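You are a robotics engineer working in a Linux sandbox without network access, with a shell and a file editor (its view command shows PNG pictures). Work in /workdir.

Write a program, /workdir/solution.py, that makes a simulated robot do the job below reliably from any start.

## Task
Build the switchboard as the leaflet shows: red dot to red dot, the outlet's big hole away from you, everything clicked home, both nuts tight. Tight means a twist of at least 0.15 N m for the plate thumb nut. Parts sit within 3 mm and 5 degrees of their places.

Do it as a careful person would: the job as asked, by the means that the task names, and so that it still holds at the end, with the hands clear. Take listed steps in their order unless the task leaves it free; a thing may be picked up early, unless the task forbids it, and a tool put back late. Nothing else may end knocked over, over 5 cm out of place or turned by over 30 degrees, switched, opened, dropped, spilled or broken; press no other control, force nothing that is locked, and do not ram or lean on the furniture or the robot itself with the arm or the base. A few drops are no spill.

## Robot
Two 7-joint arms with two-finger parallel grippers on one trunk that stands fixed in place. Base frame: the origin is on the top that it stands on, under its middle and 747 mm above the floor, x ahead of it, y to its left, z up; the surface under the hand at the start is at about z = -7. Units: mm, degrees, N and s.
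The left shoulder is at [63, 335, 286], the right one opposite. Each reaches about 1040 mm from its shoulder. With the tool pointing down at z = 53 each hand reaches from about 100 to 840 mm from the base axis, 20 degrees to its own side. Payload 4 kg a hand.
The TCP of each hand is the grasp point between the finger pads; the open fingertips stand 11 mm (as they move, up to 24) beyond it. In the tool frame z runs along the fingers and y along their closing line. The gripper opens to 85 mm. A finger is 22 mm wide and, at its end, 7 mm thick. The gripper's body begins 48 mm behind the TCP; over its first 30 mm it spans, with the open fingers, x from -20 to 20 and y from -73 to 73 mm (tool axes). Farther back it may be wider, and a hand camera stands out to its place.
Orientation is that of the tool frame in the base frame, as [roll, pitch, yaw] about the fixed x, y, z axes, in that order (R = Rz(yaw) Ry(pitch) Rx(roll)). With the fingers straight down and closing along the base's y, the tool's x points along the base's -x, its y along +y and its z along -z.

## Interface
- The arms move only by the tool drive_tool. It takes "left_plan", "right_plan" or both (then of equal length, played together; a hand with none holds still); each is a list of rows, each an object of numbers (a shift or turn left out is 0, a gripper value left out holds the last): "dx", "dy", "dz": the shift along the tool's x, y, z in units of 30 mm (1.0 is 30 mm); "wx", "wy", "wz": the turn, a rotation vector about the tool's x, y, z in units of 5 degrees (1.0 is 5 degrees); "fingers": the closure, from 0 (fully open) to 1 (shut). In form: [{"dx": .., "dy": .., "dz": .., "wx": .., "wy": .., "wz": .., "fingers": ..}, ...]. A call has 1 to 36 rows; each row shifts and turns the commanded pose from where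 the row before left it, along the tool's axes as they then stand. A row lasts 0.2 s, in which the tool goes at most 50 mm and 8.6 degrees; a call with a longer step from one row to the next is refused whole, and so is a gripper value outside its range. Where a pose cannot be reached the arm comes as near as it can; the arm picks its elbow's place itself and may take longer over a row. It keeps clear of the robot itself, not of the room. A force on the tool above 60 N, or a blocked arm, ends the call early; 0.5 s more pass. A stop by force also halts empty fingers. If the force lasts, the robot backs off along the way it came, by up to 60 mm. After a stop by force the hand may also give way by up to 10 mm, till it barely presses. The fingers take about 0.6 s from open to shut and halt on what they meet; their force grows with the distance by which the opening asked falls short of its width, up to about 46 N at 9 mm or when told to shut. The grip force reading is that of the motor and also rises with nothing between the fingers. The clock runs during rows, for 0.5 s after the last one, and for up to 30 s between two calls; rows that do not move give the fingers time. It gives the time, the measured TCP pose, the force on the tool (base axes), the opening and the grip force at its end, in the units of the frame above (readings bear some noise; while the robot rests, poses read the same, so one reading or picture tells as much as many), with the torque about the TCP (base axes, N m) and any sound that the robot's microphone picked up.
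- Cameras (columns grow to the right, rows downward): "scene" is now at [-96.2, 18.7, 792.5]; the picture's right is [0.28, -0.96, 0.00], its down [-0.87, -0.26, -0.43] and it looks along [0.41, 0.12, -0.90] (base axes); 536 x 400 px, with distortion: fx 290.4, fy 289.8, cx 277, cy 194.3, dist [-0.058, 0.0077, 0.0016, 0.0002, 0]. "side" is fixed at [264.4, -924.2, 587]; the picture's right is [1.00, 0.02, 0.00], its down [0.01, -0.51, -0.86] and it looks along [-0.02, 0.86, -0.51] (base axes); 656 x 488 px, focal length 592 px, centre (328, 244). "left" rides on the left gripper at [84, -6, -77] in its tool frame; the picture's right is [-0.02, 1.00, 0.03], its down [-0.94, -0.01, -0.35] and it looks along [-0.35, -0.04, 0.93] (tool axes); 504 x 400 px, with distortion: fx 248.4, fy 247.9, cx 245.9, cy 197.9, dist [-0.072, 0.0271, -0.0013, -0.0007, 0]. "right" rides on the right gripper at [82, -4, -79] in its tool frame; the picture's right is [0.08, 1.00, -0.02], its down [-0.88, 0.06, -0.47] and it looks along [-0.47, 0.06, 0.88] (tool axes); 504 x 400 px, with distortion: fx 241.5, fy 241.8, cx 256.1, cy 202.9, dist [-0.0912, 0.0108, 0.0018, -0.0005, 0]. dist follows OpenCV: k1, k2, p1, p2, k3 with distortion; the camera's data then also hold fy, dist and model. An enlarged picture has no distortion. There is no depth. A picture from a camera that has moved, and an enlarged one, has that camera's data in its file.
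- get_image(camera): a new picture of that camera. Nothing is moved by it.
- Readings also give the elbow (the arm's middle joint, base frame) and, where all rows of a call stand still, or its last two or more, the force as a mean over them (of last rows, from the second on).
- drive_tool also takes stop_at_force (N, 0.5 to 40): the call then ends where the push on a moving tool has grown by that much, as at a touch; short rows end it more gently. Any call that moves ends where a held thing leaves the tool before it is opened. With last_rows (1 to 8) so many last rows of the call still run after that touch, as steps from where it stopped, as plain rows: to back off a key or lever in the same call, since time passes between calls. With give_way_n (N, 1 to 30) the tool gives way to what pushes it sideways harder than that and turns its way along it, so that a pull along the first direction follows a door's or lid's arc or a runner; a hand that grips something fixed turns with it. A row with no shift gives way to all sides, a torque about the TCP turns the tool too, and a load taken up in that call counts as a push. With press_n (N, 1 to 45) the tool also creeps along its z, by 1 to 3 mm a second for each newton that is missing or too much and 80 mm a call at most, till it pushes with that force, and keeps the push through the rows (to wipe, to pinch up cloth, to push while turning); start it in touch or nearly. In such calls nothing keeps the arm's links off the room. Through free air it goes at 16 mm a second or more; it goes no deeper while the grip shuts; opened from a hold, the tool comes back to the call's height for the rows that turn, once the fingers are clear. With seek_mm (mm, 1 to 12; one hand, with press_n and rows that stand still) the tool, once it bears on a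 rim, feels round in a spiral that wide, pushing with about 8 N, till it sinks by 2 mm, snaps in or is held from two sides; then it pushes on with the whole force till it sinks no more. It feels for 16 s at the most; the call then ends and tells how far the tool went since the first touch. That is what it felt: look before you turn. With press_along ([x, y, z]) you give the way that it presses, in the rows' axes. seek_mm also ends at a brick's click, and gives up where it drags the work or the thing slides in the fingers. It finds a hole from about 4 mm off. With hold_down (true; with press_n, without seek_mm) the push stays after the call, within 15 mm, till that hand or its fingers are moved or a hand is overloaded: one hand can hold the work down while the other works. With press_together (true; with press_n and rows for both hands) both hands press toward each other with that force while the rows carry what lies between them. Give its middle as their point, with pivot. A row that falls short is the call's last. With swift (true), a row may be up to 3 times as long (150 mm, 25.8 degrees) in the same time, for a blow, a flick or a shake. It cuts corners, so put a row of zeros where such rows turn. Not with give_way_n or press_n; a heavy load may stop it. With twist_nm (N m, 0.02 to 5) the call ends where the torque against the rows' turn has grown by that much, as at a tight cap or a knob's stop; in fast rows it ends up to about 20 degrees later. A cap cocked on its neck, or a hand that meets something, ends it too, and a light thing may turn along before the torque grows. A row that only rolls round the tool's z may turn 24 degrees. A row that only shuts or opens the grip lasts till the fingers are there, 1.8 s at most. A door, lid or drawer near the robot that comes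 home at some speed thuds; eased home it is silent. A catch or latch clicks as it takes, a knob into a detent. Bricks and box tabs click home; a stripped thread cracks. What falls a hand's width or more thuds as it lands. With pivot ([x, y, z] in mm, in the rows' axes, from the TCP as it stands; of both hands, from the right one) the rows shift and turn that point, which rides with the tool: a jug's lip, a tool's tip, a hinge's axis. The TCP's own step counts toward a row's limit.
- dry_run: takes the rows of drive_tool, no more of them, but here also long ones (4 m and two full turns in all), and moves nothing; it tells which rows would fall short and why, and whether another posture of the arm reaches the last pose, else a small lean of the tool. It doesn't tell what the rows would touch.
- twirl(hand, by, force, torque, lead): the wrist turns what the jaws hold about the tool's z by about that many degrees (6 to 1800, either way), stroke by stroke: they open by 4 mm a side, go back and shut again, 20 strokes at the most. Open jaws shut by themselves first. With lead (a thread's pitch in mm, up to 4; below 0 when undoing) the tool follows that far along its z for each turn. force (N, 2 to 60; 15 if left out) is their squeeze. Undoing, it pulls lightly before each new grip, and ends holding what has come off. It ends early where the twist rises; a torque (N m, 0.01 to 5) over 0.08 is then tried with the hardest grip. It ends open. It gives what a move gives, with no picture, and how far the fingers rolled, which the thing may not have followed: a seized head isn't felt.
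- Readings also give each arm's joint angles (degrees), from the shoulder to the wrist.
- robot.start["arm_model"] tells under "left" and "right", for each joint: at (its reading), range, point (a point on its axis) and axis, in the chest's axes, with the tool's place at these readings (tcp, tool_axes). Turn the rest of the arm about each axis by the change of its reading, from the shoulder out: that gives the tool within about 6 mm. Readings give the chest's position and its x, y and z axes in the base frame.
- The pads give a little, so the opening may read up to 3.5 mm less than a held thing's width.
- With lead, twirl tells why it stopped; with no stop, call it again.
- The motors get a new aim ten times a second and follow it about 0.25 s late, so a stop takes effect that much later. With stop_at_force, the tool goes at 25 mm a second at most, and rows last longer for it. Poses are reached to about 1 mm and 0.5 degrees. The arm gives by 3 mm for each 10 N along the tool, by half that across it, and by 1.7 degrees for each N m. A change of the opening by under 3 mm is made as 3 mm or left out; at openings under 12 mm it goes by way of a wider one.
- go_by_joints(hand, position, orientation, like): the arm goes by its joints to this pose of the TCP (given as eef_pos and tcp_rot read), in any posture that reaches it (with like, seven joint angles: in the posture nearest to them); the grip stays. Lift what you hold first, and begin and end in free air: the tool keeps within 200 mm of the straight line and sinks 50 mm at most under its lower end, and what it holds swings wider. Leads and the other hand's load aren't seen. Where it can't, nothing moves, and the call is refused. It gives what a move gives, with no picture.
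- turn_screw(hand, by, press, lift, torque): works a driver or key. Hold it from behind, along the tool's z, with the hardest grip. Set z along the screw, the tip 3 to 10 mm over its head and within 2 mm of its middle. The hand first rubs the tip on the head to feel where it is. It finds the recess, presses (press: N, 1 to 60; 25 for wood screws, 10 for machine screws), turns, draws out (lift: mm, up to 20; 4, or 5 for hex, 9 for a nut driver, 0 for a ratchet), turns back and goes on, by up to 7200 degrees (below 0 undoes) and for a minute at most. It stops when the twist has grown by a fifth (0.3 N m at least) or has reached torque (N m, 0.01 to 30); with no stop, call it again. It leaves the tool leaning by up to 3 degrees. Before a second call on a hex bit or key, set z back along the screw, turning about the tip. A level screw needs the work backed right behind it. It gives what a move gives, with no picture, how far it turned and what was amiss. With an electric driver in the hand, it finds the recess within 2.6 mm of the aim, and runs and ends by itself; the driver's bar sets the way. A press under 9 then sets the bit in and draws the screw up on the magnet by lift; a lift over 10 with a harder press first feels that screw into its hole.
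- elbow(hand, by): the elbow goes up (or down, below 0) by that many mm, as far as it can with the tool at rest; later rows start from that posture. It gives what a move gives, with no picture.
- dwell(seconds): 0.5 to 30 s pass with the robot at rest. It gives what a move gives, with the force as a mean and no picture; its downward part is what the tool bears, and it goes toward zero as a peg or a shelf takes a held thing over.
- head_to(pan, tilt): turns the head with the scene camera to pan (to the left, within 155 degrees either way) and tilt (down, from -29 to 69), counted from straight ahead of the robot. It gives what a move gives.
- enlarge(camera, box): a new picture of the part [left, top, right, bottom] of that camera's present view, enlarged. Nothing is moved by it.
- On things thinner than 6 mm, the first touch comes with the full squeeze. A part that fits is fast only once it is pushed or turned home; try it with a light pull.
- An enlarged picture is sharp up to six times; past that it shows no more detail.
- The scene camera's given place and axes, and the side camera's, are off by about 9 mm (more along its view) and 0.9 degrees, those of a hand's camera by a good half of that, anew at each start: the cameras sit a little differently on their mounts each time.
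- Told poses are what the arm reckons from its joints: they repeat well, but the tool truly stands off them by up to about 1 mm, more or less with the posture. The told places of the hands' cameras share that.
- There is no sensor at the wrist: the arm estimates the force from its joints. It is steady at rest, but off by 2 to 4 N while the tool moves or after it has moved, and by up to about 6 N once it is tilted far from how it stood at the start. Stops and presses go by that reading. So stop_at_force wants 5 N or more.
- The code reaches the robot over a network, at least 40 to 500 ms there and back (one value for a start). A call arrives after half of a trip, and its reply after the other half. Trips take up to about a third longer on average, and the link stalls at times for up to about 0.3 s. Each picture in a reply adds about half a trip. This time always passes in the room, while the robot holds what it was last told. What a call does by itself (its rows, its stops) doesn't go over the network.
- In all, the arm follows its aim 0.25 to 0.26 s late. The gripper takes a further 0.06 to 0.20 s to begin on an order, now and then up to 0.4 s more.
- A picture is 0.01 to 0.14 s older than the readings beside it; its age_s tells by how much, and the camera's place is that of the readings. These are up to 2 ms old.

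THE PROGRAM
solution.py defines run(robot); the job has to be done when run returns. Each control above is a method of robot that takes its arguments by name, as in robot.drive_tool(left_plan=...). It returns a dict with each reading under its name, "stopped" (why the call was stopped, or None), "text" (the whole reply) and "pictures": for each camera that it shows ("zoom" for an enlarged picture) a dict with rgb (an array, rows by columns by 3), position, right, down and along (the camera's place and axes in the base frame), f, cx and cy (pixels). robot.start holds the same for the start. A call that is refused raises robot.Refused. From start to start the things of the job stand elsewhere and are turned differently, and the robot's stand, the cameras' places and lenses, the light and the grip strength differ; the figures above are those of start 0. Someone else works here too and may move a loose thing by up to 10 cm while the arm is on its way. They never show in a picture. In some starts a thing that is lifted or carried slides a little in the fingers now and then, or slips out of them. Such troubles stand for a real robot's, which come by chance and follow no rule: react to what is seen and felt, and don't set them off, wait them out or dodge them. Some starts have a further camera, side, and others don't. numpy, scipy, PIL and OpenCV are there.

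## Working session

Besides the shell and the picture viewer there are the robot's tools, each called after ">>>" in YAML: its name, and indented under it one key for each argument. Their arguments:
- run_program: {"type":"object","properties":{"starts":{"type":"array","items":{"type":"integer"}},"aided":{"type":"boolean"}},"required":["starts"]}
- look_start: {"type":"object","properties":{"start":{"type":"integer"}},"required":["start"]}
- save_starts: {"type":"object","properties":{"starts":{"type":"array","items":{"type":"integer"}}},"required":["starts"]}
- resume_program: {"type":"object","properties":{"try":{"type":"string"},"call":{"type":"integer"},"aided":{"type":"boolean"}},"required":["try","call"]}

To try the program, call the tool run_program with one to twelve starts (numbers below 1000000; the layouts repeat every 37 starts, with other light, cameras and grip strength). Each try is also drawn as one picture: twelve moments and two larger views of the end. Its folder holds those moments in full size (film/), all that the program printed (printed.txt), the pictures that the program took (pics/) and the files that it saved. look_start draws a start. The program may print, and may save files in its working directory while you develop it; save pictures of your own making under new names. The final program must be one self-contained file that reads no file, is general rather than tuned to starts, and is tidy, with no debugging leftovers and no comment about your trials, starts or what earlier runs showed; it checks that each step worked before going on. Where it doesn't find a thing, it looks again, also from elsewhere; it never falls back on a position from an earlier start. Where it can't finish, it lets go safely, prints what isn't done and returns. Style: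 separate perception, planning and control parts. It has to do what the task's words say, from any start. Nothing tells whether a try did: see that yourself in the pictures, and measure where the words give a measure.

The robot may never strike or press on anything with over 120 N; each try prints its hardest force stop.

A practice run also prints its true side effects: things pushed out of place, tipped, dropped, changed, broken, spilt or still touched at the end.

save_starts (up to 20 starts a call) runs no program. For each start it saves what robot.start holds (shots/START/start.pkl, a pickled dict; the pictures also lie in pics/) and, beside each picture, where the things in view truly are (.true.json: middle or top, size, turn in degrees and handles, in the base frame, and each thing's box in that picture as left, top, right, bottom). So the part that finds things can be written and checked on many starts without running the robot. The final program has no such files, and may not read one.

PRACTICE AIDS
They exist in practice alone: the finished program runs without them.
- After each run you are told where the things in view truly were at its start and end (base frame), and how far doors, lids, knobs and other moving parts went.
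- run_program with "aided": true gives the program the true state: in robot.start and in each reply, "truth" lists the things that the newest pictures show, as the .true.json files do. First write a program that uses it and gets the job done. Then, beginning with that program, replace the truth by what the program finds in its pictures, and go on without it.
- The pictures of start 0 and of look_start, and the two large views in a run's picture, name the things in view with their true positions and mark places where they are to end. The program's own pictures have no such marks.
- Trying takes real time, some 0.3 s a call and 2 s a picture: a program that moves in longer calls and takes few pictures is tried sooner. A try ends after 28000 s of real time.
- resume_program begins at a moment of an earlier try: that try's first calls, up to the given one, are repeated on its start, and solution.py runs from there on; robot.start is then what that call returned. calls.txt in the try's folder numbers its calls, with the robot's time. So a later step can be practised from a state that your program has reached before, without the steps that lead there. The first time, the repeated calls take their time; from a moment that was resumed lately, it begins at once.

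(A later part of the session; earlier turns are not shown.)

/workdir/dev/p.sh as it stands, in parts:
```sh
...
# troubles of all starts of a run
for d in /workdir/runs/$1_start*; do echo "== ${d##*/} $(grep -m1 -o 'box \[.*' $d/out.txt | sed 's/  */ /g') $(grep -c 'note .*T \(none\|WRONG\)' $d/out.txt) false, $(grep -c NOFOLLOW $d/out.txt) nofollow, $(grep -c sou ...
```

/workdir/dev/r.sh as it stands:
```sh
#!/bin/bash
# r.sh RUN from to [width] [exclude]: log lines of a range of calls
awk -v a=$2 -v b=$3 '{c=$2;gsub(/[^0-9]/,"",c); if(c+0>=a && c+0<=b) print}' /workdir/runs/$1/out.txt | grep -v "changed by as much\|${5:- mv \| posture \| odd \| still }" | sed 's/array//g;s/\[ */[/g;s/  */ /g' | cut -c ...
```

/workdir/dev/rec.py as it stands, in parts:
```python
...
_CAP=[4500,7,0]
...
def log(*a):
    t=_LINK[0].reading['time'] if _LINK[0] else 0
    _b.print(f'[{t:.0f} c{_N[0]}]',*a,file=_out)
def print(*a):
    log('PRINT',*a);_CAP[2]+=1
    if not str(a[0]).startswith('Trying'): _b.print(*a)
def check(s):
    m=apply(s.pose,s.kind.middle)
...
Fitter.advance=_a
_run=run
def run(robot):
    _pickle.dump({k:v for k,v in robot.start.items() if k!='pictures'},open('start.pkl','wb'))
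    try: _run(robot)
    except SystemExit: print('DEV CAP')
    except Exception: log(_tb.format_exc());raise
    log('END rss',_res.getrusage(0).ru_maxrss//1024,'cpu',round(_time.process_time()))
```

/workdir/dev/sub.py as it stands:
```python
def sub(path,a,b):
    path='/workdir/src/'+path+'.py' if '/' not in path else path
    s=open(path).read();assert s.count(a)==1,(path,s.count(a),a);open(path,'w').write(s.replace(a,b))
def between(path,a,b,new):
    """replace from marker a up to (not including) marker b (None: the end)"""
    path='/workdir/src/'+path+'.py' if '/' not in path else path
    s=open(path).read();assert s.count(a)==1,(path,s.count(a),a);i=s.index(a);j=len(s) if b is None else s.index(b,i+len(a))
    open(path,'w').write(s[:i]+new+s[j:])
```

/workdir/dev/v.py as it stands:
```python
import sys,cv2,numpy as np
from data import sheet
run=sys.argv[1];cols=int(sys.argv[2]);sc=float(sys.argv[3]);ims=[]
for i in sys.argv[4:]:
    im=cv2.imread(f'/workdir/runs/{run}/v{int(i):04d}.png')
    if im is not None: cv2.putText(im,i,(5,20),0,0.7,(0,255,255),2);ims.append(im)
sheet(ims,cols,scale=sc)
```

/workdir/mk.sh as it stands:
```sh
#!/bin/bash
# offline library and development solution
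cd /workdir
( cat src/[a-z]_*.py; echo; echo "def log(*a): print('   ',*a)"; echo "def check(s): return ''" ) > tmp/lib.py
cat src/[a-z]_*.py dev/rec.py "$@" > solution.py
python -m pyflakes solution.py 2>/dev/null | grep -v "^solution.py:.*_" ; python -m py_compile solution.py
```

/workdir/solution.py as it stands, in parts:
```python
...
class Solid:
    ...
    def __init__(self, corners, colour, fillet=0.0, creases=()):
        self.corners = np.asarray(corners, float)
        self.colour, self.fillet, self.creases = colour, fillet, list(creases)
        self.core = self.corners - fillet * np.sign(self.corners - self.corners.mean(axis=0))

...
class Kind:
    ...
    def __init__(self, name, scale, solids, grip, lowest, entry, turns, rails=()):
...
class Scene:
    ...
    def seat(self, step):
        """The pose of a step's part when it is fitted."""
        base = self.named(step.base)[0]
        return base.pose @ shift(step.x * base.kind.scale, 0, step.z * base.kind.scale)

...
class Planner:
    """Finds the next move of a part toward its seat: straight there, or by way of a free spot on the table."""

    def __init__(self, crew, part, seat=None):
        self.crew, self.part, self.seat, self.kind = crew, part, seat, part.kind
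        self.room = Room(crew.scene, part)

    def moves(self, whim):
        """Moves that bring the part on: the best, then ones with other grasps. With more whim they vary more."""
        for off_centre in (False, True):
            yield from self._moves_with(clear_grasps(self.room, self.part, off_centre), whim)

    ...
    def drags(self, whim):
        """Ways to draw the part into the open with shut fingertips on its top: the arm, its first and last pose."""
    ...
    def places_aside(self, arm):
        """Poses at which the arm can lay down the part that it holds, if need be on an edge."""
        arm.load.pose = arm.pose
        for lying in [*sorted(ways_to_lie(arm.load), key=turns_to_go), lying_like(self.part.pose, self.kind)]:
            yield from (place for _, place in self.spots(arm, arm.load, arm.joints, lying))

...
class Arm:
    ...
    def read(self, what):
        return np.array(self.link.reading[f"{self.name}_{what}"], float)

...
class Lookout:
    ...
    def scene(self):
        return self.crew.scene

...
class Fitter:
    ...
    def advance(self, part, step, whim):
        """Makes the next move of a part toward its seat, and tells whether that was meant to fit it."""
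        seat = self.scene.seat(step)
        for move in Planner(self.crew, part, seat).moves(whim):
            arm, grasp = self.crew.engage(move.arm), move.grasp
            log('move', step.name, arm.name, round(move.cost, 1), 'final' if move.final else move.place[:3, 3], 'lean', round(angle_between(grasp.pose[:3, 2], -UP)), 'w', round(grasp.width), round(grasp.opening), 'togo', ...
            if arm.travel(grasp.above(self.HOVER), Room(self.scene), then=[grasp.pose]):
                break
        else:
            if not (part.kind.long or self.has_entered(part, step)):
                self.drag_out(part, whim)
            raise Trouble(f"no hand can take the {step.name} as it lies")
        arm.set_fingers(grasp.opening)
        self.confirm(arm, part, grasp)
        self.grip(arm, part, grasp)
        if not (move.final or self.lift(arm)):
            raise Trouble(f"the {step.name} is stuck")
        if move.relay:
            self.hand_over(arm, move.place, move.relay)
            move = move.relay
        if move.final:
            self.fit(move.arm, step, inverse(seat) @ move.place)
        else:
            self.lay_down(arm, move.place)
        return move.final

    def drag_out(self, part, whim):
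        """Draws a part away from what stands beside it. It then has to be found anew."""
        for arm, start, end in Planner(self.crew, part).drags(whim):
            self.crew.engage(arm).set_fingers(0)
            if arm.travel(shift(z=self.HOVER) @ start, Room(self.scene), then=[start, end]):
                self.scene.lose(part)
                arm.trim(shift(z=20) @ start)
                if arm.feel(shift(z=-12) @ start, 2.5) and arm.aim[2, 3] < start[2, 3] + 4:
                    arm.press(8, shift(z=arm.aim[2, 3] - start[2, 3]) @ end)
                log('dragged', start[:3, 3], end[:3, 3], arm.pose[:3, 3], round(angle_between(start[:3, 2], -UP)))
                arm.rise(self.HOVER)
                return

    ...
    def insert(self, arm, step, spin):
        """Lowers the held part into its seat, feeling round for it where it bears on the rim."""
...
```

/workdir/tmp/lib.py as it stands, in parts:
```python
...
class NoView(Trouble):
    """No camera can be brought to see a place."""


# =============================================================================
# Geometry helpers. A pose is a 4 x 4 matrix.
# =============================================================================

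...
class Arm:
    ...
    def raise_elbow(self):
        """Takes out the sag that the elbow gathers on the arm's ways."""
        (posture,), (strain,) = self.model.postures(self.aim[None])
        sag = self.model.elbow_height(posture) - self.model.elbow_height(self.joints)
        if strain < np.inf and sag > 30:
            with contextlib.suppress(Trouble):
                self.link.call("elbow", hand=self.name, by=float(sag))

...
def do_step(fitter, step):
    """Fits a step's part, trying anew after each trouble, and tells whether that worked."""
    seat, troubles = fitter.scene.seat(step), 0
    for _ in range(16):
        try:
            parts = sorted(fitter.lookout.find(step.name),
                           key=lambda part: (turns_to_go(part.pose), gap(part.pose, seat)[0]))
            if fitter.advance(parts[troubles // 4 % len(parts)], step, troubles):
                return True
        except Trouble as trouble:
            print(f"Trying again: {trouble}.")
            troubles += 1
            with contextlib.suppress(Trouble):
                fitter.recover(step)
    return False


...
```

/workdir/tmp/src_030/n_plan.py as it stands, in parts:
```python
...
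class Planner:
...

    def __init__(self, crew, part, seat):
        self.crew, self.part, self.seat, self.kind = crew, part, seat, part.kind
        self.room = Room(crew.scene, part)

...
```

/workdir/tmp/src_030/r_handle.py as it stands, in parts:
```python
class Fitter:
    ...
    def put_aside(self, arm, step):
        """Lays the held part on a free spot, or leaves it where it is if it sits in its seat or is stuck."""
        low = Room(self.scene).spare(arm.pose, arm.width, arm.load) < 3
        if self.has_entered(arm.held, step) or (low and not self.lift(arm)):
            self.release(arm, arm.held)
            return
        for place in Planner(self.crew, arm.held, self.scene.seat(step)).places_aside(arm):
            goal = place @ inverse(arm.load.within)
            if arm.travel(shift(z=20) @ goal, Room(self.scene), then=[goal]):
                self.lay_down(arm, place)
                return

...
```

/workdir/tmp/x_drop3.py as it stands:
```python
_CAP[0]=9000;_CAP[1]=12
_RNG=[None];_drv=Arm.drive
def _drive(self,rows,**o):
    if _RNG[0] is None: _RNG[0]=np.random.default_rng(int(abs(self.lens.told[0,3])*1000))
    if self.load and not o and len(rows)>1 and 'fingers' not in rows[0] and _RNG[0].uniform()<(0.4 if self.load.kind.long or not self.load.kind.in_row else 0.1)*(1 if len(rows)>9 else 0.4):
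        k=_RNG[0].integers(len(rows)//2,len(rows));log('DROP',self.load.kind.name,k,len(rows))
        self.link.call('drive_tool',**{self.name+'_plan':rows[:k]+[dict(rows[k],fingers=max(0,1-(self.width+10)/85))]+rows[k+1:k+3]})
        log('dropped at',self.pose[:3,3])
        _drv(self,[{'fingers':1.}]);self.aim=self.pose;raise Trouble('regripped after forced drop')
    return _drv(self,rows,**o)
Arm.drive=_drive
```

>>> run_program:
  starts: [74,75,76,77,78,79]
  aided: true

```text
start 74: the program crashed; ended at 1883 s after 998 calls; force stops 0; side effects: sb bell is still touched; picture: runs/042_start74/film.png
truly, at the start (base frame, mm): module grid middle [398.0, 291.0, 7.0], turned -84.0 degrees; face plate middle [507.0, -232.0, 3.0], turned -86.0 degrees; fuse module middle [347.0, -274.0, 5.0], turned -163.0 degrees; indicator module middle [8.0, 158.0, 5.0], turned 34.0 degrees; outlet module middle [195.0, 594.0, 8.0], turned 123.0 degrees; switch module middle [258.0, 395.0, 5.0], turned 170.0 degrees; switch module middle [295.0, 465.0, 5.0], turned 169.0 degrees; switch module middle [164.0, 242.0, 5.0], turned -48.0 degrees; switch module middle [121.0, 524.0, 5.0], turned 70.0 degrees; switch module middle [418.0, -401.0, 5.0], turned 13.0 degrees; bell push module middle [345.0, -388.0, 5.0], turned 83.0 degrees; fan regulator module middle [280.0, -197.0, 14.0], turned 50.0 degrees; fuse carrier middle [194.0, -285.0, 0.0], turned 66.0 degrees; regulator cap middle [269.0, -283.0, 1.0], turned 23.0 degrees; plate thumb nut middle [212.0, 310.0, 1.0], turned 32.0 degrees; plate thumb nut middle [125.0, -138.0, 1.0], turned -67.0 degrees
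truly, at the end (base frame, mm): module grid middle [283.0, 62.0, 44.0], turned -84.0 degrees; face plate middle [507.0, -232.0, 3.0], turned -86.0 degrees; fuse module middle [269.0, 192.0, 50.0], turned -84.0 degrees; indicator module middle [272.0, 168.0, 48.0], turned -84.0 degrees; outlet module middle [275.0, 133.0, 47.0], turned -84.0 degrees; switch module middle [279.0, 98.0, 49.0], turned -84.0 degrees; switch module middle [284.0, 51.0, 49.0], turned -84.0 degrees; switch module middle [282.0, 74.0, 49.0], turned -84.0 degrees; switch module middle [289.0, 3.0, 49.0], turned -84.0 degrees; switch module middle [287.0, 27.0, 49.0], turned -84.0 degrees; bell push module middle [292.0, -21.0, 86.0], turned -84.0 degrees; fan regulator module middle [280.0, -197.0, 14.0], turned 50.0 degrees; fuse carrier middle [194.0, -285.0, 0.0], turned 66.0 degrees; regulator cap middle [269.0, -283.0, 1.0], turned 23.0 degrees; plate thumb nut middle [212.0, 310.0, 1.0], turned 32.0 degrees; plate thumb nut middle [125.0, -138.0, 1.0], turned -67.0 degrees
~~~^^^^^^^^^^^^^^^^^
  File "solution.py", line 2487, in insert
    arm.trim(shift(z=kind.entry + 3) @ goal, 0.25 if kind.long else 0.5)
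    ~~~~~~~~^^^^^^^^^^^^^^^^^^^^^^^^^^^^^^^^^^^^^^^^^^^^^^^^^^^^^^^^^^^^
  File "solution.py", line 1963, in trim
    self.move(goal, step=10)
    ~~~~~~~~~^^^^^^^^^^^^^^^
  File "solution.py", line 2695, in _m
    try: _move(self,*a,**k)
         ~~~~~^^^^^^^^^^^^^
  File "solution.py", line 1948, in move
    stopped = self.drive(rows[first:first + self.MOST_ROWS])
  File "solution.py", line 2738, in _drive
    _drv(self,[{'fingers':1.}]);self.aim=self.pose;raise Trouble('regripped after forced drop')
                                                   ^^^^^^^^^^^^^^^^^^^^^^^^^^^^^^^^^^^^^^^^^^^^
<run_path>.Trouble: regripped after forced drop

During handling of the above exception, another exception occurred:

Traceback (most recent call last):
  File "solution.py", line 2726, in run
    try: _run(robot)
         ~~~~^^^^^^^
  File "solution.py", line 2640, in run
    while to_do and do_step(fitter, to_do[0]):
                    ~~~~~~~^^^^^^^^^^^^^^^^^^
  File "solution.py", line 2628, in do_step
    fitter.recover(step)
    ~~~~~~~~~~~~~~^^^^^^
  File "solution.py", line 2583, in recover
    self.put_aside(arm, step)
    ~~~~~~~~~~~~~~^^^^^^^^^^^
  File "solution.py", line 2596, in put_aside
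    for place in Planner(self.crew, arm.held).places_aside(arm):
                 ~~~~~~~~~~~~~~~~~~~~~~~~~~~~~~~~~~~~~~~~~^^^^^
  File "solution.py", line 1718, in places_aside
    yield from (place for _, place in self.spots(arm, arm.load, arm.joints, lying))
                                      ~~~~~~~~~~^^^^^^^^^^^^^^^^^^^^^^^^^^^^^^^^^^
  File "solution.py", line 1800, in spots
    points, costs = self._free_points
                    ^^^^^^^^^^^^^^^^^
  File "solution.py", line 1793, in _free_points
    distance, to_seat = (norm((place - arm.model.shoulder)[..., :2]) for place in (points, self.seat[:3, 3]))
                                                                                           ~~~~~~~~~^^^^^^^
TypeError: 'NoneType' object is not subscriptable

start 75: the program ran to its end; ended at 3003 s after 1468 calls; force stops 0; side effects: none; picture: runs/042_start75/film.png
truly, at the start (base frame, mm): module grid middle [441.0, 146.0, 2.0], turned 105.0 degrees; face plate middle [477.0, -331.0, 4.0], turned -95.0 degrees; fuse module middle [212.0, 130.0, 1.0], turned -81.0 degrees; indicator module middle [338.0, -553.0, 1.0], turned -10.0 degrees; outlet module middle [245.0, 311.0, 5.0], turned 178.0 degrees; switch module middle [45.0, 97.0, 1.0], turned -63.0 degrees; switch module middle [160.0, 240.0, 1.0], turned 164.0 degrees; switch module middle [208.0, -487.0, 1.0], turned 61.0 degrees; switch module middle [188.0, -112.0, 1.0], turned -21.0 degrees; switch module middle [390.0, -509.0, 1.0], turned 87.0 degrees; bell push module middle [102.0, -485.0, 1.0], turned 148.0 degrees; fan regulator module middle [303.0, -435.0, 10.0], turned 122.0 degrees; fuse carrier middle [399.0, -335.0, -3.0], turned 117.0 degrees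; regulator cap middle [351.0, 177.0, -2.0], turned -171.0 degrees; plate thumb nut middle [137.0, -48.0, -2.0], turned -32.0 degrees; plate thumb nut middle [292.0, -368.0, -2.0], turned 17.0 degrees
truly, at the end (base frame, mm): module grid middle [318.0, -114.0, 38.0], turned -84.0 degrees; face plate middle [318.0, -114.0, 45.0], turned 96.0 degrees; fuse module middle [305.0, 8.0, 43.0], turned -84.0 degrees; indicator module middle [307.0, -14.0, 42.0], turned -85.0 degrees; outlet module middle [311.0, -47.0, 41.0], turned -83.0 degrees; switch module middle [324.0, -169.0, 43.0], turned -84.0 degrees; switch module middle [317.0, -102.0, 43.0], turned -84.0 degrees; switch module middle [319.0, -125.0, 43.0], turned -84.0 degrees; switch module middle [315.0, -80.0, 43.0], turned -84.0 degrees; switch module middle [322.0, -147.0, 43.0], turned -84.0 degrees; bell push module middle [326.0, -191.0, 43.0], turned -84.0 degrees; fan regulator module middle [329.0, -224.0, 46.0], turned -84.0 degrees; fuse carrier middle [305.0, 8.0, 65.0], turned 96.0 degrees; regulator cap middle [329.0, -224.0, 63.0], turned 134.0 degrees; plate thumb nut middle [300.0, 45.0, 57.0], turned -47.0 degrees; plate thumb nut middle [335.0, -272.0, 57.0], turned 82.0 degrees
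The switchboard is built.

start 76: the program crashed; ended at 1630 s after 903 calls; force stops 0; side effects: sb bell is still touched; picture: runs/042_start76/film.png
truly, at the start (base frame, mm): module grid middle [416.0, -18.0, 3.0], turned -108.0 degrees; face plate middle [443.0, 481.0, 6.0], turned 102.0 degrees; fuse module middle [254.0, -238.0, 3.0], turned -31.0 degrees; indicator module middle [401.0, 795.0, 3.0], turned 76.0 degrees; outlet module middle [135.0, 509.0, 7.0], turned -88.0 degrees; switch module middle [298.0, -114.0, 3.0], turned 161.0 degrees; switch module middle [332.0, 544.0, 3.0], turned -25.0 degrees; switch module middle [180.0, 378.0, 3.0], turned -159.0 degrees; switch module middle [119.0, 639.0, 3.0], turned 153.0 degrees; switch module middle [288.0, 631.0, 3.0], turned 157.0 degrees; bell push module middle [307.0, -33.0, 3.0], turned 52.0 degrees; fan regulator module middle [124.0, 24.0, 13.0], turned -141.0 degrees; fuse carrier middle [140.0, -239.0, -1.0], turned -108.0 degrees; regulator cap middle [170.0, 149.0, 0.0], turned 102.0 degrees; plate thumb nut middle [202.0, -56.0, 0.0], turned -73.0 degrees; plate thumb nut middle [133.0, 284.0, 0.0], turned -40.0 degrees
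truly, at the end (base frame, mm): module grid middle [297.0, 264.0, 43.0], turned -96.0 degrees; face plate middle [443.0, 481.0, 6.0], turned 102.0 degrees; fuse module middle [311.0, 397.0, 49.0], turned 84.0 degrees; indicator module middle [309.0, 373.0, 48.0], turned 84.0 degrees; outlet module middle [305.0, 337.0, 46.0], turned -97.0 degrees; switch module middle [298.0, 276.0, 49.0], turned -96.0 degrees; switch module middle [290.0, 204.0, 49.0], turned -96.0 degrees; switch module middle [293.0, 228.0, 49.0], turned -96.0 degrees; switch module middle [296.0, 252.0, 49.0], turned -96.0 degrees; switch module middle [301.0, 300.0, 49.0], turned -96.0 degrees; bell push module middle [253.0, -141.0, 10.0], turned 17.0 degrees; fan regulator module middle [124.0, 24.0, 13.0], turned -141.0 degrees; fuse carrier middle [140.0, -239.0, -1.0], turned -108.0 degrees; regulator cap middle [170.0, 149.0, 0.0], turned 102.0 degrees; plate thumb nut middle [202.0, -56.0, 0.0], turned -73.0 degrees; plate thumb nut middle [133.0, 284.0, 0.0], turned -40.0 degrees
e 2332, in advance
    self.lay_down(arm, move.place)
    ~~~~~~~~~~~~~^^^^^^^^^^^^^^^^^
  File "solution.py", line 2440, in lay_down
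    arm.trim(shift(z=10) @ goal, 1.0)
    ~~~~~~~~^^^^^^^^^^^^^^^^^^^^^^^^^
  File "solution.py", line 1963, in trim
    self.move(goal, step=10)
    ~~~~~~~~~^^^^^^^^^^^^^^^
  File "solution.py", line 2695, in _m
    try: _move(self,*a,**k)
         ~~~~~^^^^^^^^^^^^^
  File "solution.py", line 1948, in move
    stopped = self.drive(rows[first:first + self.MOST_ROWS])
  File "solution.py", line 2738, in _drive
    _drv(self,[{'fingers':1.}]);self.aim=self.pose;raise Trouble('regripped after forced drop')
                                                   ^^^^^^^^^^^^^^^^^^^^^^^^^^^^^^^^^^^^^^^^^^^^
<run_path>.Trouble: regripped after forced drop

During handling of the above exception, another exception occurred:

Traceback (most recent call last):
  File "solution.py", line 2726, in run
    try: _run(robot)
         ~~~~^^^^^^^
  File "solution.py", line 2640, in run
    while to_do and do_step(fitter, to_do[0]):
                    ~~~~~~~^^^^^^^^^^^^^^^^^^
  File "solution.py", line 2628, in do_step
    fitter.recover(step)
    ~~~~~~~~~~~~~~^^^^^^
  File "solution.py", line 2583, in recover
    self.put_aside(arm, step)
    ~~~~~~~~~~~~~~^^^^^^^^^^^
  File "solution.py", line 2596, in put_aside
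    for place in Planner(self.crew, arm.held).places_aside(arm):
                 ~~~~~~~~~~~~~~~~~~~~~~~~~~~~~~~~~~~~~~~~~^^^^^
  File "solution.py", line 1718, in places_aside
    yield from (place for _, place in self.spots(arm, arm.load, arm.joints, lying))
                                      ~~~~~~~~~~^^^^^^^^^^^^^^^^^^^^^^^^^^^^^^^^^^
  File "solution.py", line 1800, in spots
    points, costs = self._free_points
                    ^^^^^^^^^^^^^^^^^
  File "solution.py", line 1793, in _free_points
    distance, to_seat = (norm((place - arm.model.shoulder)[..., :2]) for place in (points, self.seat[:3, 3]))
                                                                                           ~~~~~~~~~^^^^^^^
TypeError: 'NoneType' object is not subscriptable

start 77: the program ran to its end; ended at 2703 s after 1558 calls; force stops 0; side effects: none; picture: runs/042_start77/film.png
truly, at the start (base frame, mm): module grid middle [440.0, 345.0, 9.0], turned -95.0 degrees; face plate middle [400.0, -112.0, 7.0], turned 86.0 degrees; fuse module middle [268.0, -120.0, 7.0], turned -86.0 degrees; indicator module middle [520.0, 391.0, 7.0], turned -64.0 degrees; outlet module middle [150.0, -281.0, 11.0], turned -134.0 degrees; switch module middle [170.0, 138.0, 7.0], turned -105.0 degrees; switch module middle [265.0, 491.0, 7.0], turned 138.0 degrees; switch module middle [311.0, 614.0, 7.0], turned -115.0 degrees; switch module middle [290.0, 427.0, 7.0], turned 101.0 degrees; switch module middle [159.0, 410.0, 7.0], turned 73.0 degrees; bell push module middle [386.0, -344.0, 7.0], turned 147.0 degrees; fan regulator module middle [158.0, 550.0, 17.0], turned 166.0 degrees; fuse carrier middle [106.0, 186.0, 3.0], turned 23.0 degrees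; regulator cap middle [144.0, -137.0, 4.0], turned -77.0 degrees; plate thumb nut middle [95.0, 44.0, 4.0], turned -167.0 degrees; plate thumb nut middle [269.0, -258.0, 4.0], turned 138.0 degrees
truly, at the end (base frame, mm): 
DEV CAP

start 78: the program ran to its end; ended at 2247 s after 1310 calls; force stops 0; side effects: none; picture: runs/042_start78/film.png
truly, at the start (base frame, mm): module grid middle [476.0, 125.0, 6.0], turned 83.0 degrees; face plate middle [518.0, -555.0, 6.0], turned 99.0 degrees; fuse module middle [329.0, -499.0, 8.0], turned 10.0 degrees; indicator module middle [364.0, 52.0, 8.0], turned -95.0 degrees; outlet module middle [126.0, -24.0, 11.0], turned 104.0 degrees; switch module middle [78.0, 116.0, 8.0], turned -125.0 degrees; switch module middle [196.0, 124.0, 8.0], turned -1.0 degrees; switch module middle [126.0, 187.0, 8.0], turned -168.0 degrees; switch module middle [282.0, -580.0, 8.0], turned -123.0 degrees; switch module middle [411.0, -177.0, 8.0], turned -3.0 degrees; bell push module middle [362.0, 190.0, 8.0], turned 29.0 degrees; fan regulator module middle [196.0, -501.0, 17.0], turned -10.0 degrees; fuse carrier middle [228.0, -576.0, 3.0], turned 17.0 degrees; regulator cap middle [318.0, -624.0, 4.0], turned -1.0 degrees; plate thumb nut middle [184.0, -262.0, 4.0], turned -87.0 degrees; plate thumb nut middle [187.0, -165.0, 4.0], turned -117.0 degrees
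truly, at the end (base frame, mm): module grid middle [323.0, -210.0, 48.0], turned -85.0 degrees; face plate middle [323.0, -209.0, 56.0], turned 95.0 degrees; fuse module middle [311.0, -75.0, 54.0], turned -85.0 degrees; indicator module middle [313.0, -99.0, 53.0], turned -85.0 degrees; outlet module middle [316.0, -136.0, 51.0], turned -85.0 degrees; switch module middle [327.0, -246.0, 54.0], turned -85.0 degrees; switch module middle [322.0, -197.0, 54.0], turned -85.0 degrees; switch module middle [329.0, -271.0, 54.0], turned -85.0 degrees; switch module middle [325.0, -222.0, 53.0], turned -85.0 degrees; switch module middle [320.0, -173.0, 54.0], turned -84.0 degrees; bell push module middle [331.0, -295.0, 55.0], turned -85.0 degrees; fan regulator module middle [334.0, -332.0, 57.0], turned -85.0 degrees; fuse carrier middle [230.0, 145.0, 12.0], turned 82.0 degrees; regulator cap middle [334.0, -332.0, 75.0], turned 5.0 degrees; plate thumb nut middle [184.0, -262.0, 4.0], turned -87.0 degrees; plate thumb nut middle [187.0, -165.0, 4.0], turned -117.0 degrees
Not done: carrier, nut, nut

start 79: the program crashed; ended at 1984 s after 1128 calls; force stops 0; side effects: sb carrier is still touched; picture: runs/042_start79/film.png
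truly, at the start (base frame, mm): module grid middle [443.0, 157.0, 13.0], turned -91.0 degrees; face plate middle [466.0, -251.0, 13.0], turned -95.0 degrees; fuse module middle [77.0, 217.0, 11.0], turned 55.0 degrees; indicator module middle [325.0, -338.0, 11.0], turned 52.0 degrees; outlet module middle [519.0, 150.0, 14.0], turned 148.0 degrees; switch module middle [139.0, -51.0, 11.0], turned -112.0 degrees; switch module middle [204.0, 364.0, 11.0], turned -26.0 degrees; switch module middle [261.0, 321.0, 11.0], turned -146.0 degrees; switch module middle [241.0, -495.0, 11.0], turned 147.0 degrees; switch module middle [309.0, -423.0, 11.0], turned -150.0 degrees; bell push module middle [297.0, 233.0, 11.0], turned -77.0 degrees; fan regulator module middle [97.0, -236.0, 20.0], turned -179.0 degrees; fuse carrier middle [186.0, -379.0, 6.0], turned -178.0 degrees; regulator cap middle [179.0, -213.0, 7.0], turned -176.0 degrees; plate thumb nut middle [215.0, -140.0, 7.0], turned -135.0 degrees; plate thumb nut middle [166.0, 190.0, 7.0], turned 116.0 degrees
truly, at the end (base frame, mm): module grid middle [315.0, -56.0, 50.0], turned -87.0 degrees; face plate middle [316.0, -56.0, 58.0], turned -87.0 degrees; fuse module middle [310.0, 74.0, 55.0], turned -88.0 degrees; indicator module middle [311.0, 51.0, 54.0], turned 93.0 degrees; outlet module middle [312.0, 15.0, 53.0], turned -87.0 degrees; switch module middle [314.0, -20.0, 56.0], turned -87.0 degrees; switch module middle [318.0, -115.0, 55.0], turned -87.0 degrees; switch module middle [315.0, -44.0, 55.0], turned -87.0 degrees; switch module middle [316.0, -68.0, 56.0], turned -88.0 degrees; switch module middle [317.0, -91.0, 55.0], turned -87.0 degrees; bell push module middle [319.0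, -139.0, 55.0], turned -87.0 degrees; fan regulator module middle [321.0, -174.0, 58.0], turned -87.0 degrees; fuse carrier middle [309.0, 74.0, 106.0], turned 93.0 degrees; regulator cap middle [321.0, -174.0, 76.0], turned -92.0 degrees; plate thumb nut middle [215.0, -140.0, 7.0], turned -135.0 degrees; plate thumb nut middle [166.0, 190.0, 7.0], turned 116.0 degrees
~~~^^^^^^^^^^^^^^^^^
  File "solution.py", line 2487, in insert
    arm.trim(shift(z=kind.entry + 3) @ goal, 0.25 if kind.long else 0.5)
    ~~~~~~~~^^^^^^^^^^^^^^^^^^^^^^^^^^^^^^^^^^^^^^^^^^^^^^^^^^^^^^^^^^^^
  File "solution.py", line 1963, in trim
    self.move(goal, step=10)
    ~~~~~~~~~^^^^^^^^^^^^^^^
  File "solution.py", line 2695, in _m
    try: _move(self,*a,**k)
         ~~~~~^^^^^^^^^^^^^
  File "solution.py", line 1948, in move
    stopped = self.drive(rows[first:first + self.MOST_ROWS])
  File "solution.py", line 2738, in _drive
    _drv(self,[{'fingers':1.}]);self.aim=self.pose;raise Trouble('regripped after forced drop')
                                                   ^^^^^^^^^^^^^^^^^^^^^^^^^^^^^^^^^^^^^^^^^^^^
<run_path>.Trouble: regripped after forced drop

During handling of the above exception, another exception occurred:

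Traceback (most recent call last):
  File "solution.py", line 2726, in run
    try: _run(robot)
         ~~~~^^^^^^^
  File "solution.py", line 2640, in run
    while to_do and do_step(fitter, to_do[0]):
                    ~~~~~~~^^^^^^^^^^^^^^^^^^
  File "solution.py", line 2628, in do_step
    fitter.recover(step)
    ~~~~~~~~~~~~~~^^^^^^
  File "solution.py", line 2583, in recover
    self.put_aside(arm, step)
    ~~~~~~~~~~~~~~^^^^^^^^^^^
  File "solution.py", line 2596, in put_aside
    for place in Planner(self.crew, arm.held).places_aside(arm):
                 ~~~~~~~~~~~~~~~~~~~~~~~~~~~~~~~~~~~~~~~~~^^^^^
  File "solution.py", line 1718, in places_aside
    yield from (place for _, place in self.spots(arm, arm.load, arm.joints, lying))
                                      ~~~~~~~~~~^^^^^^^^^^^^^^^^^^^^^^^^^^^^^^^^^^
  File "solution.py", line 1800, in spots
    points, costs = self._free_points
                    ^^^^^^^^^^^^^^^^^
  File "solution.py", line 1793, in _free_points
    distance, to_seat = (norm((place - arm.model.shoulder)[..., :2]) for place in (points, self.seat[:3, 3]))
                                                                                           ~~~~~~~~~^^^^^^^
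TypeError: 'NoneType' object is not subscriptable
```

```bash
cd /workdir && cat > tmp/e.py <<'E'
import sys; sys.path.insert(0,'dev')
from sub import *
sub('n_plan','def __init__(self, crew, part, seat=None):','def __init__(self, crew, part, seat):')
sub('r_handle','Planner(self.crew, arm.held).places_aside(arm)','Planner(self.crew, arm.held, self.scene.seat(step)).places_aside(arm)')
sub('r_handle','''        for move in Planner(self.crew, part, seat).moves(whim):''','''        planner = Planner(self.crew, part, seat)
        for move in planner.moves(whim):''')
sub('r_handle','self.drag_out(part, whim)','self.drag_out(part, planner.drags(whim))')
sub('r_handle','def drag_out(self, part, whim):','def drag_out(self, part, drags):')
sub('r_handle','in Planner(self.crew, part).drags(whim):','in drags:')
sub('dev/rec.py','''_run=run
''','''_cov=open('cov.txt','w',buffering=1);_mon=_sys.monitoring;_mon.use_tool_id(1,'cov');_SRC=open('solution.py').read().split('\\n');_FN=run.__code__.co_filename
def _line(code,n):
    if code.co_filename==_FN: _cov.write(code.co_qualname.split('.<')[0]+'|'+_SRC[n-1].strip()+'\\n')
    return _mon.DISABLE
_mon.register_callback(1,_mon.events.LINE,_line);_mon.set_events(1,_mon.events.LINE)
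_run=run
''')
E
python tmp/e.py; f(){ sed 's/array//g;s/\[ */[/g;s/  */ /g;s/PRINT Trying again://' | cut -c1-125; }; for s in 77 78; do echo == $s; n=$(grep -n ACCEPT runs/042_start$s/out.txt | tail -1 | cut -d: -f1); tail -n +$n runs/042_start$s/out.txt | grep -E "ACCEPT|DROP|dropped|PRINT|note|move |confirm|grip |dragged" | f | head -21; done
```

```text
== 77
[2545 c1390] ACCEPT nut
[2618 c1440] note nut [868.7 403.3 7.6] 90 m 0.75 s 0.13 
[2626 c1446] note nut [864.9 356.5 7.5] 90 m 0.44 s 0.17 
[2647 c1456] note nut [115.3 359.9 0.7] 162 m 0.56 s 0.72 
[2647 c1456]  no hand can take the nut as it lies.
[2663 c1472]  no hand can take the nut as it lies.
[2665 c1473]  no hand can take the nut as it lies.
[2671 c1489]  no hand can take the nut as it lies.
[2672 c1490]  no hand can take the nut as it lies.
[2678 c1506]  no hand can take the nut as it lies.
[2680 c1507]  no hand can take the nut as it lies.
[2686 c1523]  no hand can take the nut as it lies.
[2687 c1524]  no hand can take the nut as it lies.
[2693 c1540]  no hand can take the nut as it lies.
[2695 c1541]  no hand can take the nut as it lies.
[2701 c1557]  no hand can take the nut as it lies.
[2702 c1558]  no hand can take the nut as it lies.
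[2702 c1559] PRINT DEV CAP
== 78
[1560 c913] ACCEPT cap
[1563 c915] move carrier right 11.6 [204. -622. 8.4] lean 21 w 32 52 togo 0.0
[1572 c919] confirm [-0.3 0.4 -0. ] [0. 0. -0.4] m 0.82 s 1.00 T [-0.3 0.5 0.6] tilt 82
[1577 c922] grip 0.6 [0. -0.4 1.1] [0.7 -1.3 3.5] 50.0
[1594 c931] move carrier right 4.6 final lean 0 w 32 52 togo 0.0
[1598 c935] confirm [0.5 -0.2 0. ] [0.1 -0. -0.3] m 0.81 s 1.00 T [-0.5 0.8 0.1] tilt 0
[1604 c938] grip 0.6 [-0.3 -0.3 0.4] [1.2 -1.6 2.6] 49.4
[1606 c941] DROP carrier 19 36
[1611 c942] dropped at [403.8 -353.9 96.6]
[1612 c943]  the carrier slipped in the right hand.
[1642 c966] note carrier [389.9 -390.8 16. ] 98 m 0.72 s 0.71 T [-1.1 0.2 -5. ] tilt 36
[1649 c971] dragged [391.5 -390.8 49.6] [423.5 -390.8 49.6] [391.9 -390.4 60.2] 15
[1651 c972]  no hand can take the carrier as it lies.
[1658 c979] note carrier [390.9 -386. 16.2] 88 m 0.71 s 0.90 T [-0.1 -0. 0.2] tilt 82
[1677 c987] dragged [390.2 -382.1 50.1] [422.2 -382.1 50.1] [421.2 -381.6 42.2] 15
[1678 c988]  no hand can take the carrier as it lies.
[1684 c995] note carrier [394.8 -384.4 16.6] 88 m 0.80 s 0.92 T [-0.2 -0.4 0.6] tilt 82
[1684 c995] move carrier right 35.4 [396.2 -500.8 3.5] lean 28 w 32 52 togo 1.0
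[1693 c999] confirm [-0. 0.1 -0. ] [0. 0. -0.] m 0.79 s 0.90 T [-0.3 -0.3 0.6] tilt 82
[1698 c1002] grip 0.6 [-0.3 -0. -0. ] [1.6 -1.4 0.4] 50.0
[1712 c1011] move carrier right 14.3 [396. -502. 8.4] lean 33 w 32 52 togo 0.0
```

```bash
cd /workdir && export OMP_NUM_THREADS=1; f(){ sed 's/array//g;s/\[ */[/g;s/  */ /g;s/PRINT Trying again://' | cut -c1-125; }; dev/r.sh 042_start78 1012 1400 | grep -E "DROP|PRINT|move |dragged" | grep -v slipped | f; grep -E "DROP nut|dropped at" runs/042_start77/out.txt | tail -4 | f; grep NOFOLLOW runs/042_start77/out.txt | tail -3 | cut -c1-200; ./mk.sh; python dev/v.py 042_start77 3 0.5 1453 1456 2>/dev/null | tail -1 | cut -c1-100
```

```text
[1744 c1027] move carrier right 5.4 final lean 0 w 32 52 togo 0.0
[1763 c1038] DROP carrier 24 29
[1780 c1048] move carrier right 11.5 final lean 2 w 32 52 togo 0.0
[1793 c1056]  the fingers didn't get the carrier.
[1817 c1078] move carrier right 62.3 [349.2 98. 3.5] lean 13 w 23 30 togo 1.0
[1850 c1097] move carrier right 15.3 [588. 170. 8.4] lean 28 w 32 52 togo 0.0
[1867 c1106] DROP carrier 2 3
[1877 c1115] move carrier right 12.0 [588. 170. 8.4] lean 33 w 32 52 togo 0.0
[1894 c1125] DROP carrier 15 18
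[1961 c1157] move carrier right 16.0 [612. 218. 8.4] lean 57 w 32 52 togo 0.0
[1979 c1167] DROP carrier 2 3
[2046 c1201] move carrier right 39.9 [298.8 98.4 3.5] lean 28 w 32 52 togo 1.0
[2083 c1219] move carrier right 12.5 [276. 122. 8.4] lean 28 w 32 52 togo 0.0
[2106 c1230] DROP carrier 16 21
[2139 c1255] move carrier right 18.9 [276. 98. 8.4] lean 33 w 32 52 togo 0.0
[2159 c1265] DROP carrier 19 34
[2192 c1289] move carrier right 40.7 [226.8 146.2 11.8] lean 21 w 15 35 togo 1.0
[2247 c1310] PRINT Not done: carrier, nut, nut
[2273 c1318] DROP nut 17 23
[2278 c1319] dropped at [312. 344.6 132.1]
[2330 c1351] DROP nut 1 2
[2331 c1352] dropped at [311.7 344.8 106. ]
[2701 c1555]  NOFOLLOW left 44 [161.9 364.4  36.2] row 24, 25, 26 (row 24: the arm would meet the robot's body; short by 246.0 mm and 0.0 degrees; another posture of the arm reaches the last pose)
[2701 c1556]  NOFOLLOW left 41 [161.9 364.4  36.2] row 22, 23, 24 (row 22: the arm would meet the robot's body; short by 248.0 mm and 0.0 degrees; another posture of the arm reaches the last pose)
[2701 c1557]  NOFOLLOW left 38 [161.9 364.4  36.2] row 21, 22, 23 (row 21: the arm would meet the robot's body; short by 248.0 mm and 0.0 degrees; another posture of the arm reaches the last pose)
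```

View /workdir/tmp/m.png

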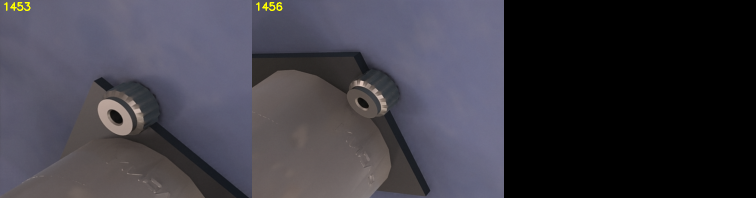

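```bash
cd /workdir && cat > tmp/e.py <<'E'
import sys; sys.path.insert(0,'dev')
from sub import *
sub('s_job','range(16)','range(24)')
sub('s_job','''        except Trouble as trouble:
            print(f"Trying again''','''        except SETBACKS as trouble:
            print(f"Trying again''')
sub('s_job','contextlib.suppress(Trouble)','contextlib.suppress(*SETBACKS)')
sub('s_job','''    except Trouble as trouble:
        print(f"Stopped''','''    except SETBACKS as trouble:
        print(f"Stopped''')
sub('a_head','''    """No camera can be brought to see a place."""
''','''    """No camera can be brought to see a place."""


# Pictures that make no sense can also upset the numerics.
SETBACKS = (Trouble, ValueError, cv2.error)
''')
sub('dev/rec.py',"    log('PRINT',*a);_CAP[2]+=1\n","    log('PRINT',*a);_CAP[2]+=1\n    if _sys.exception() and not isinstance(_sys.exception(),Trouble): log(_tb.format_exc())\n")
sub('tmp/x_drop3.py','(0.4 if','(0.3 if')
E
python tmp/e.py; ./mk.sh tmp/x_drop3.py
```

```text
(no output)
```

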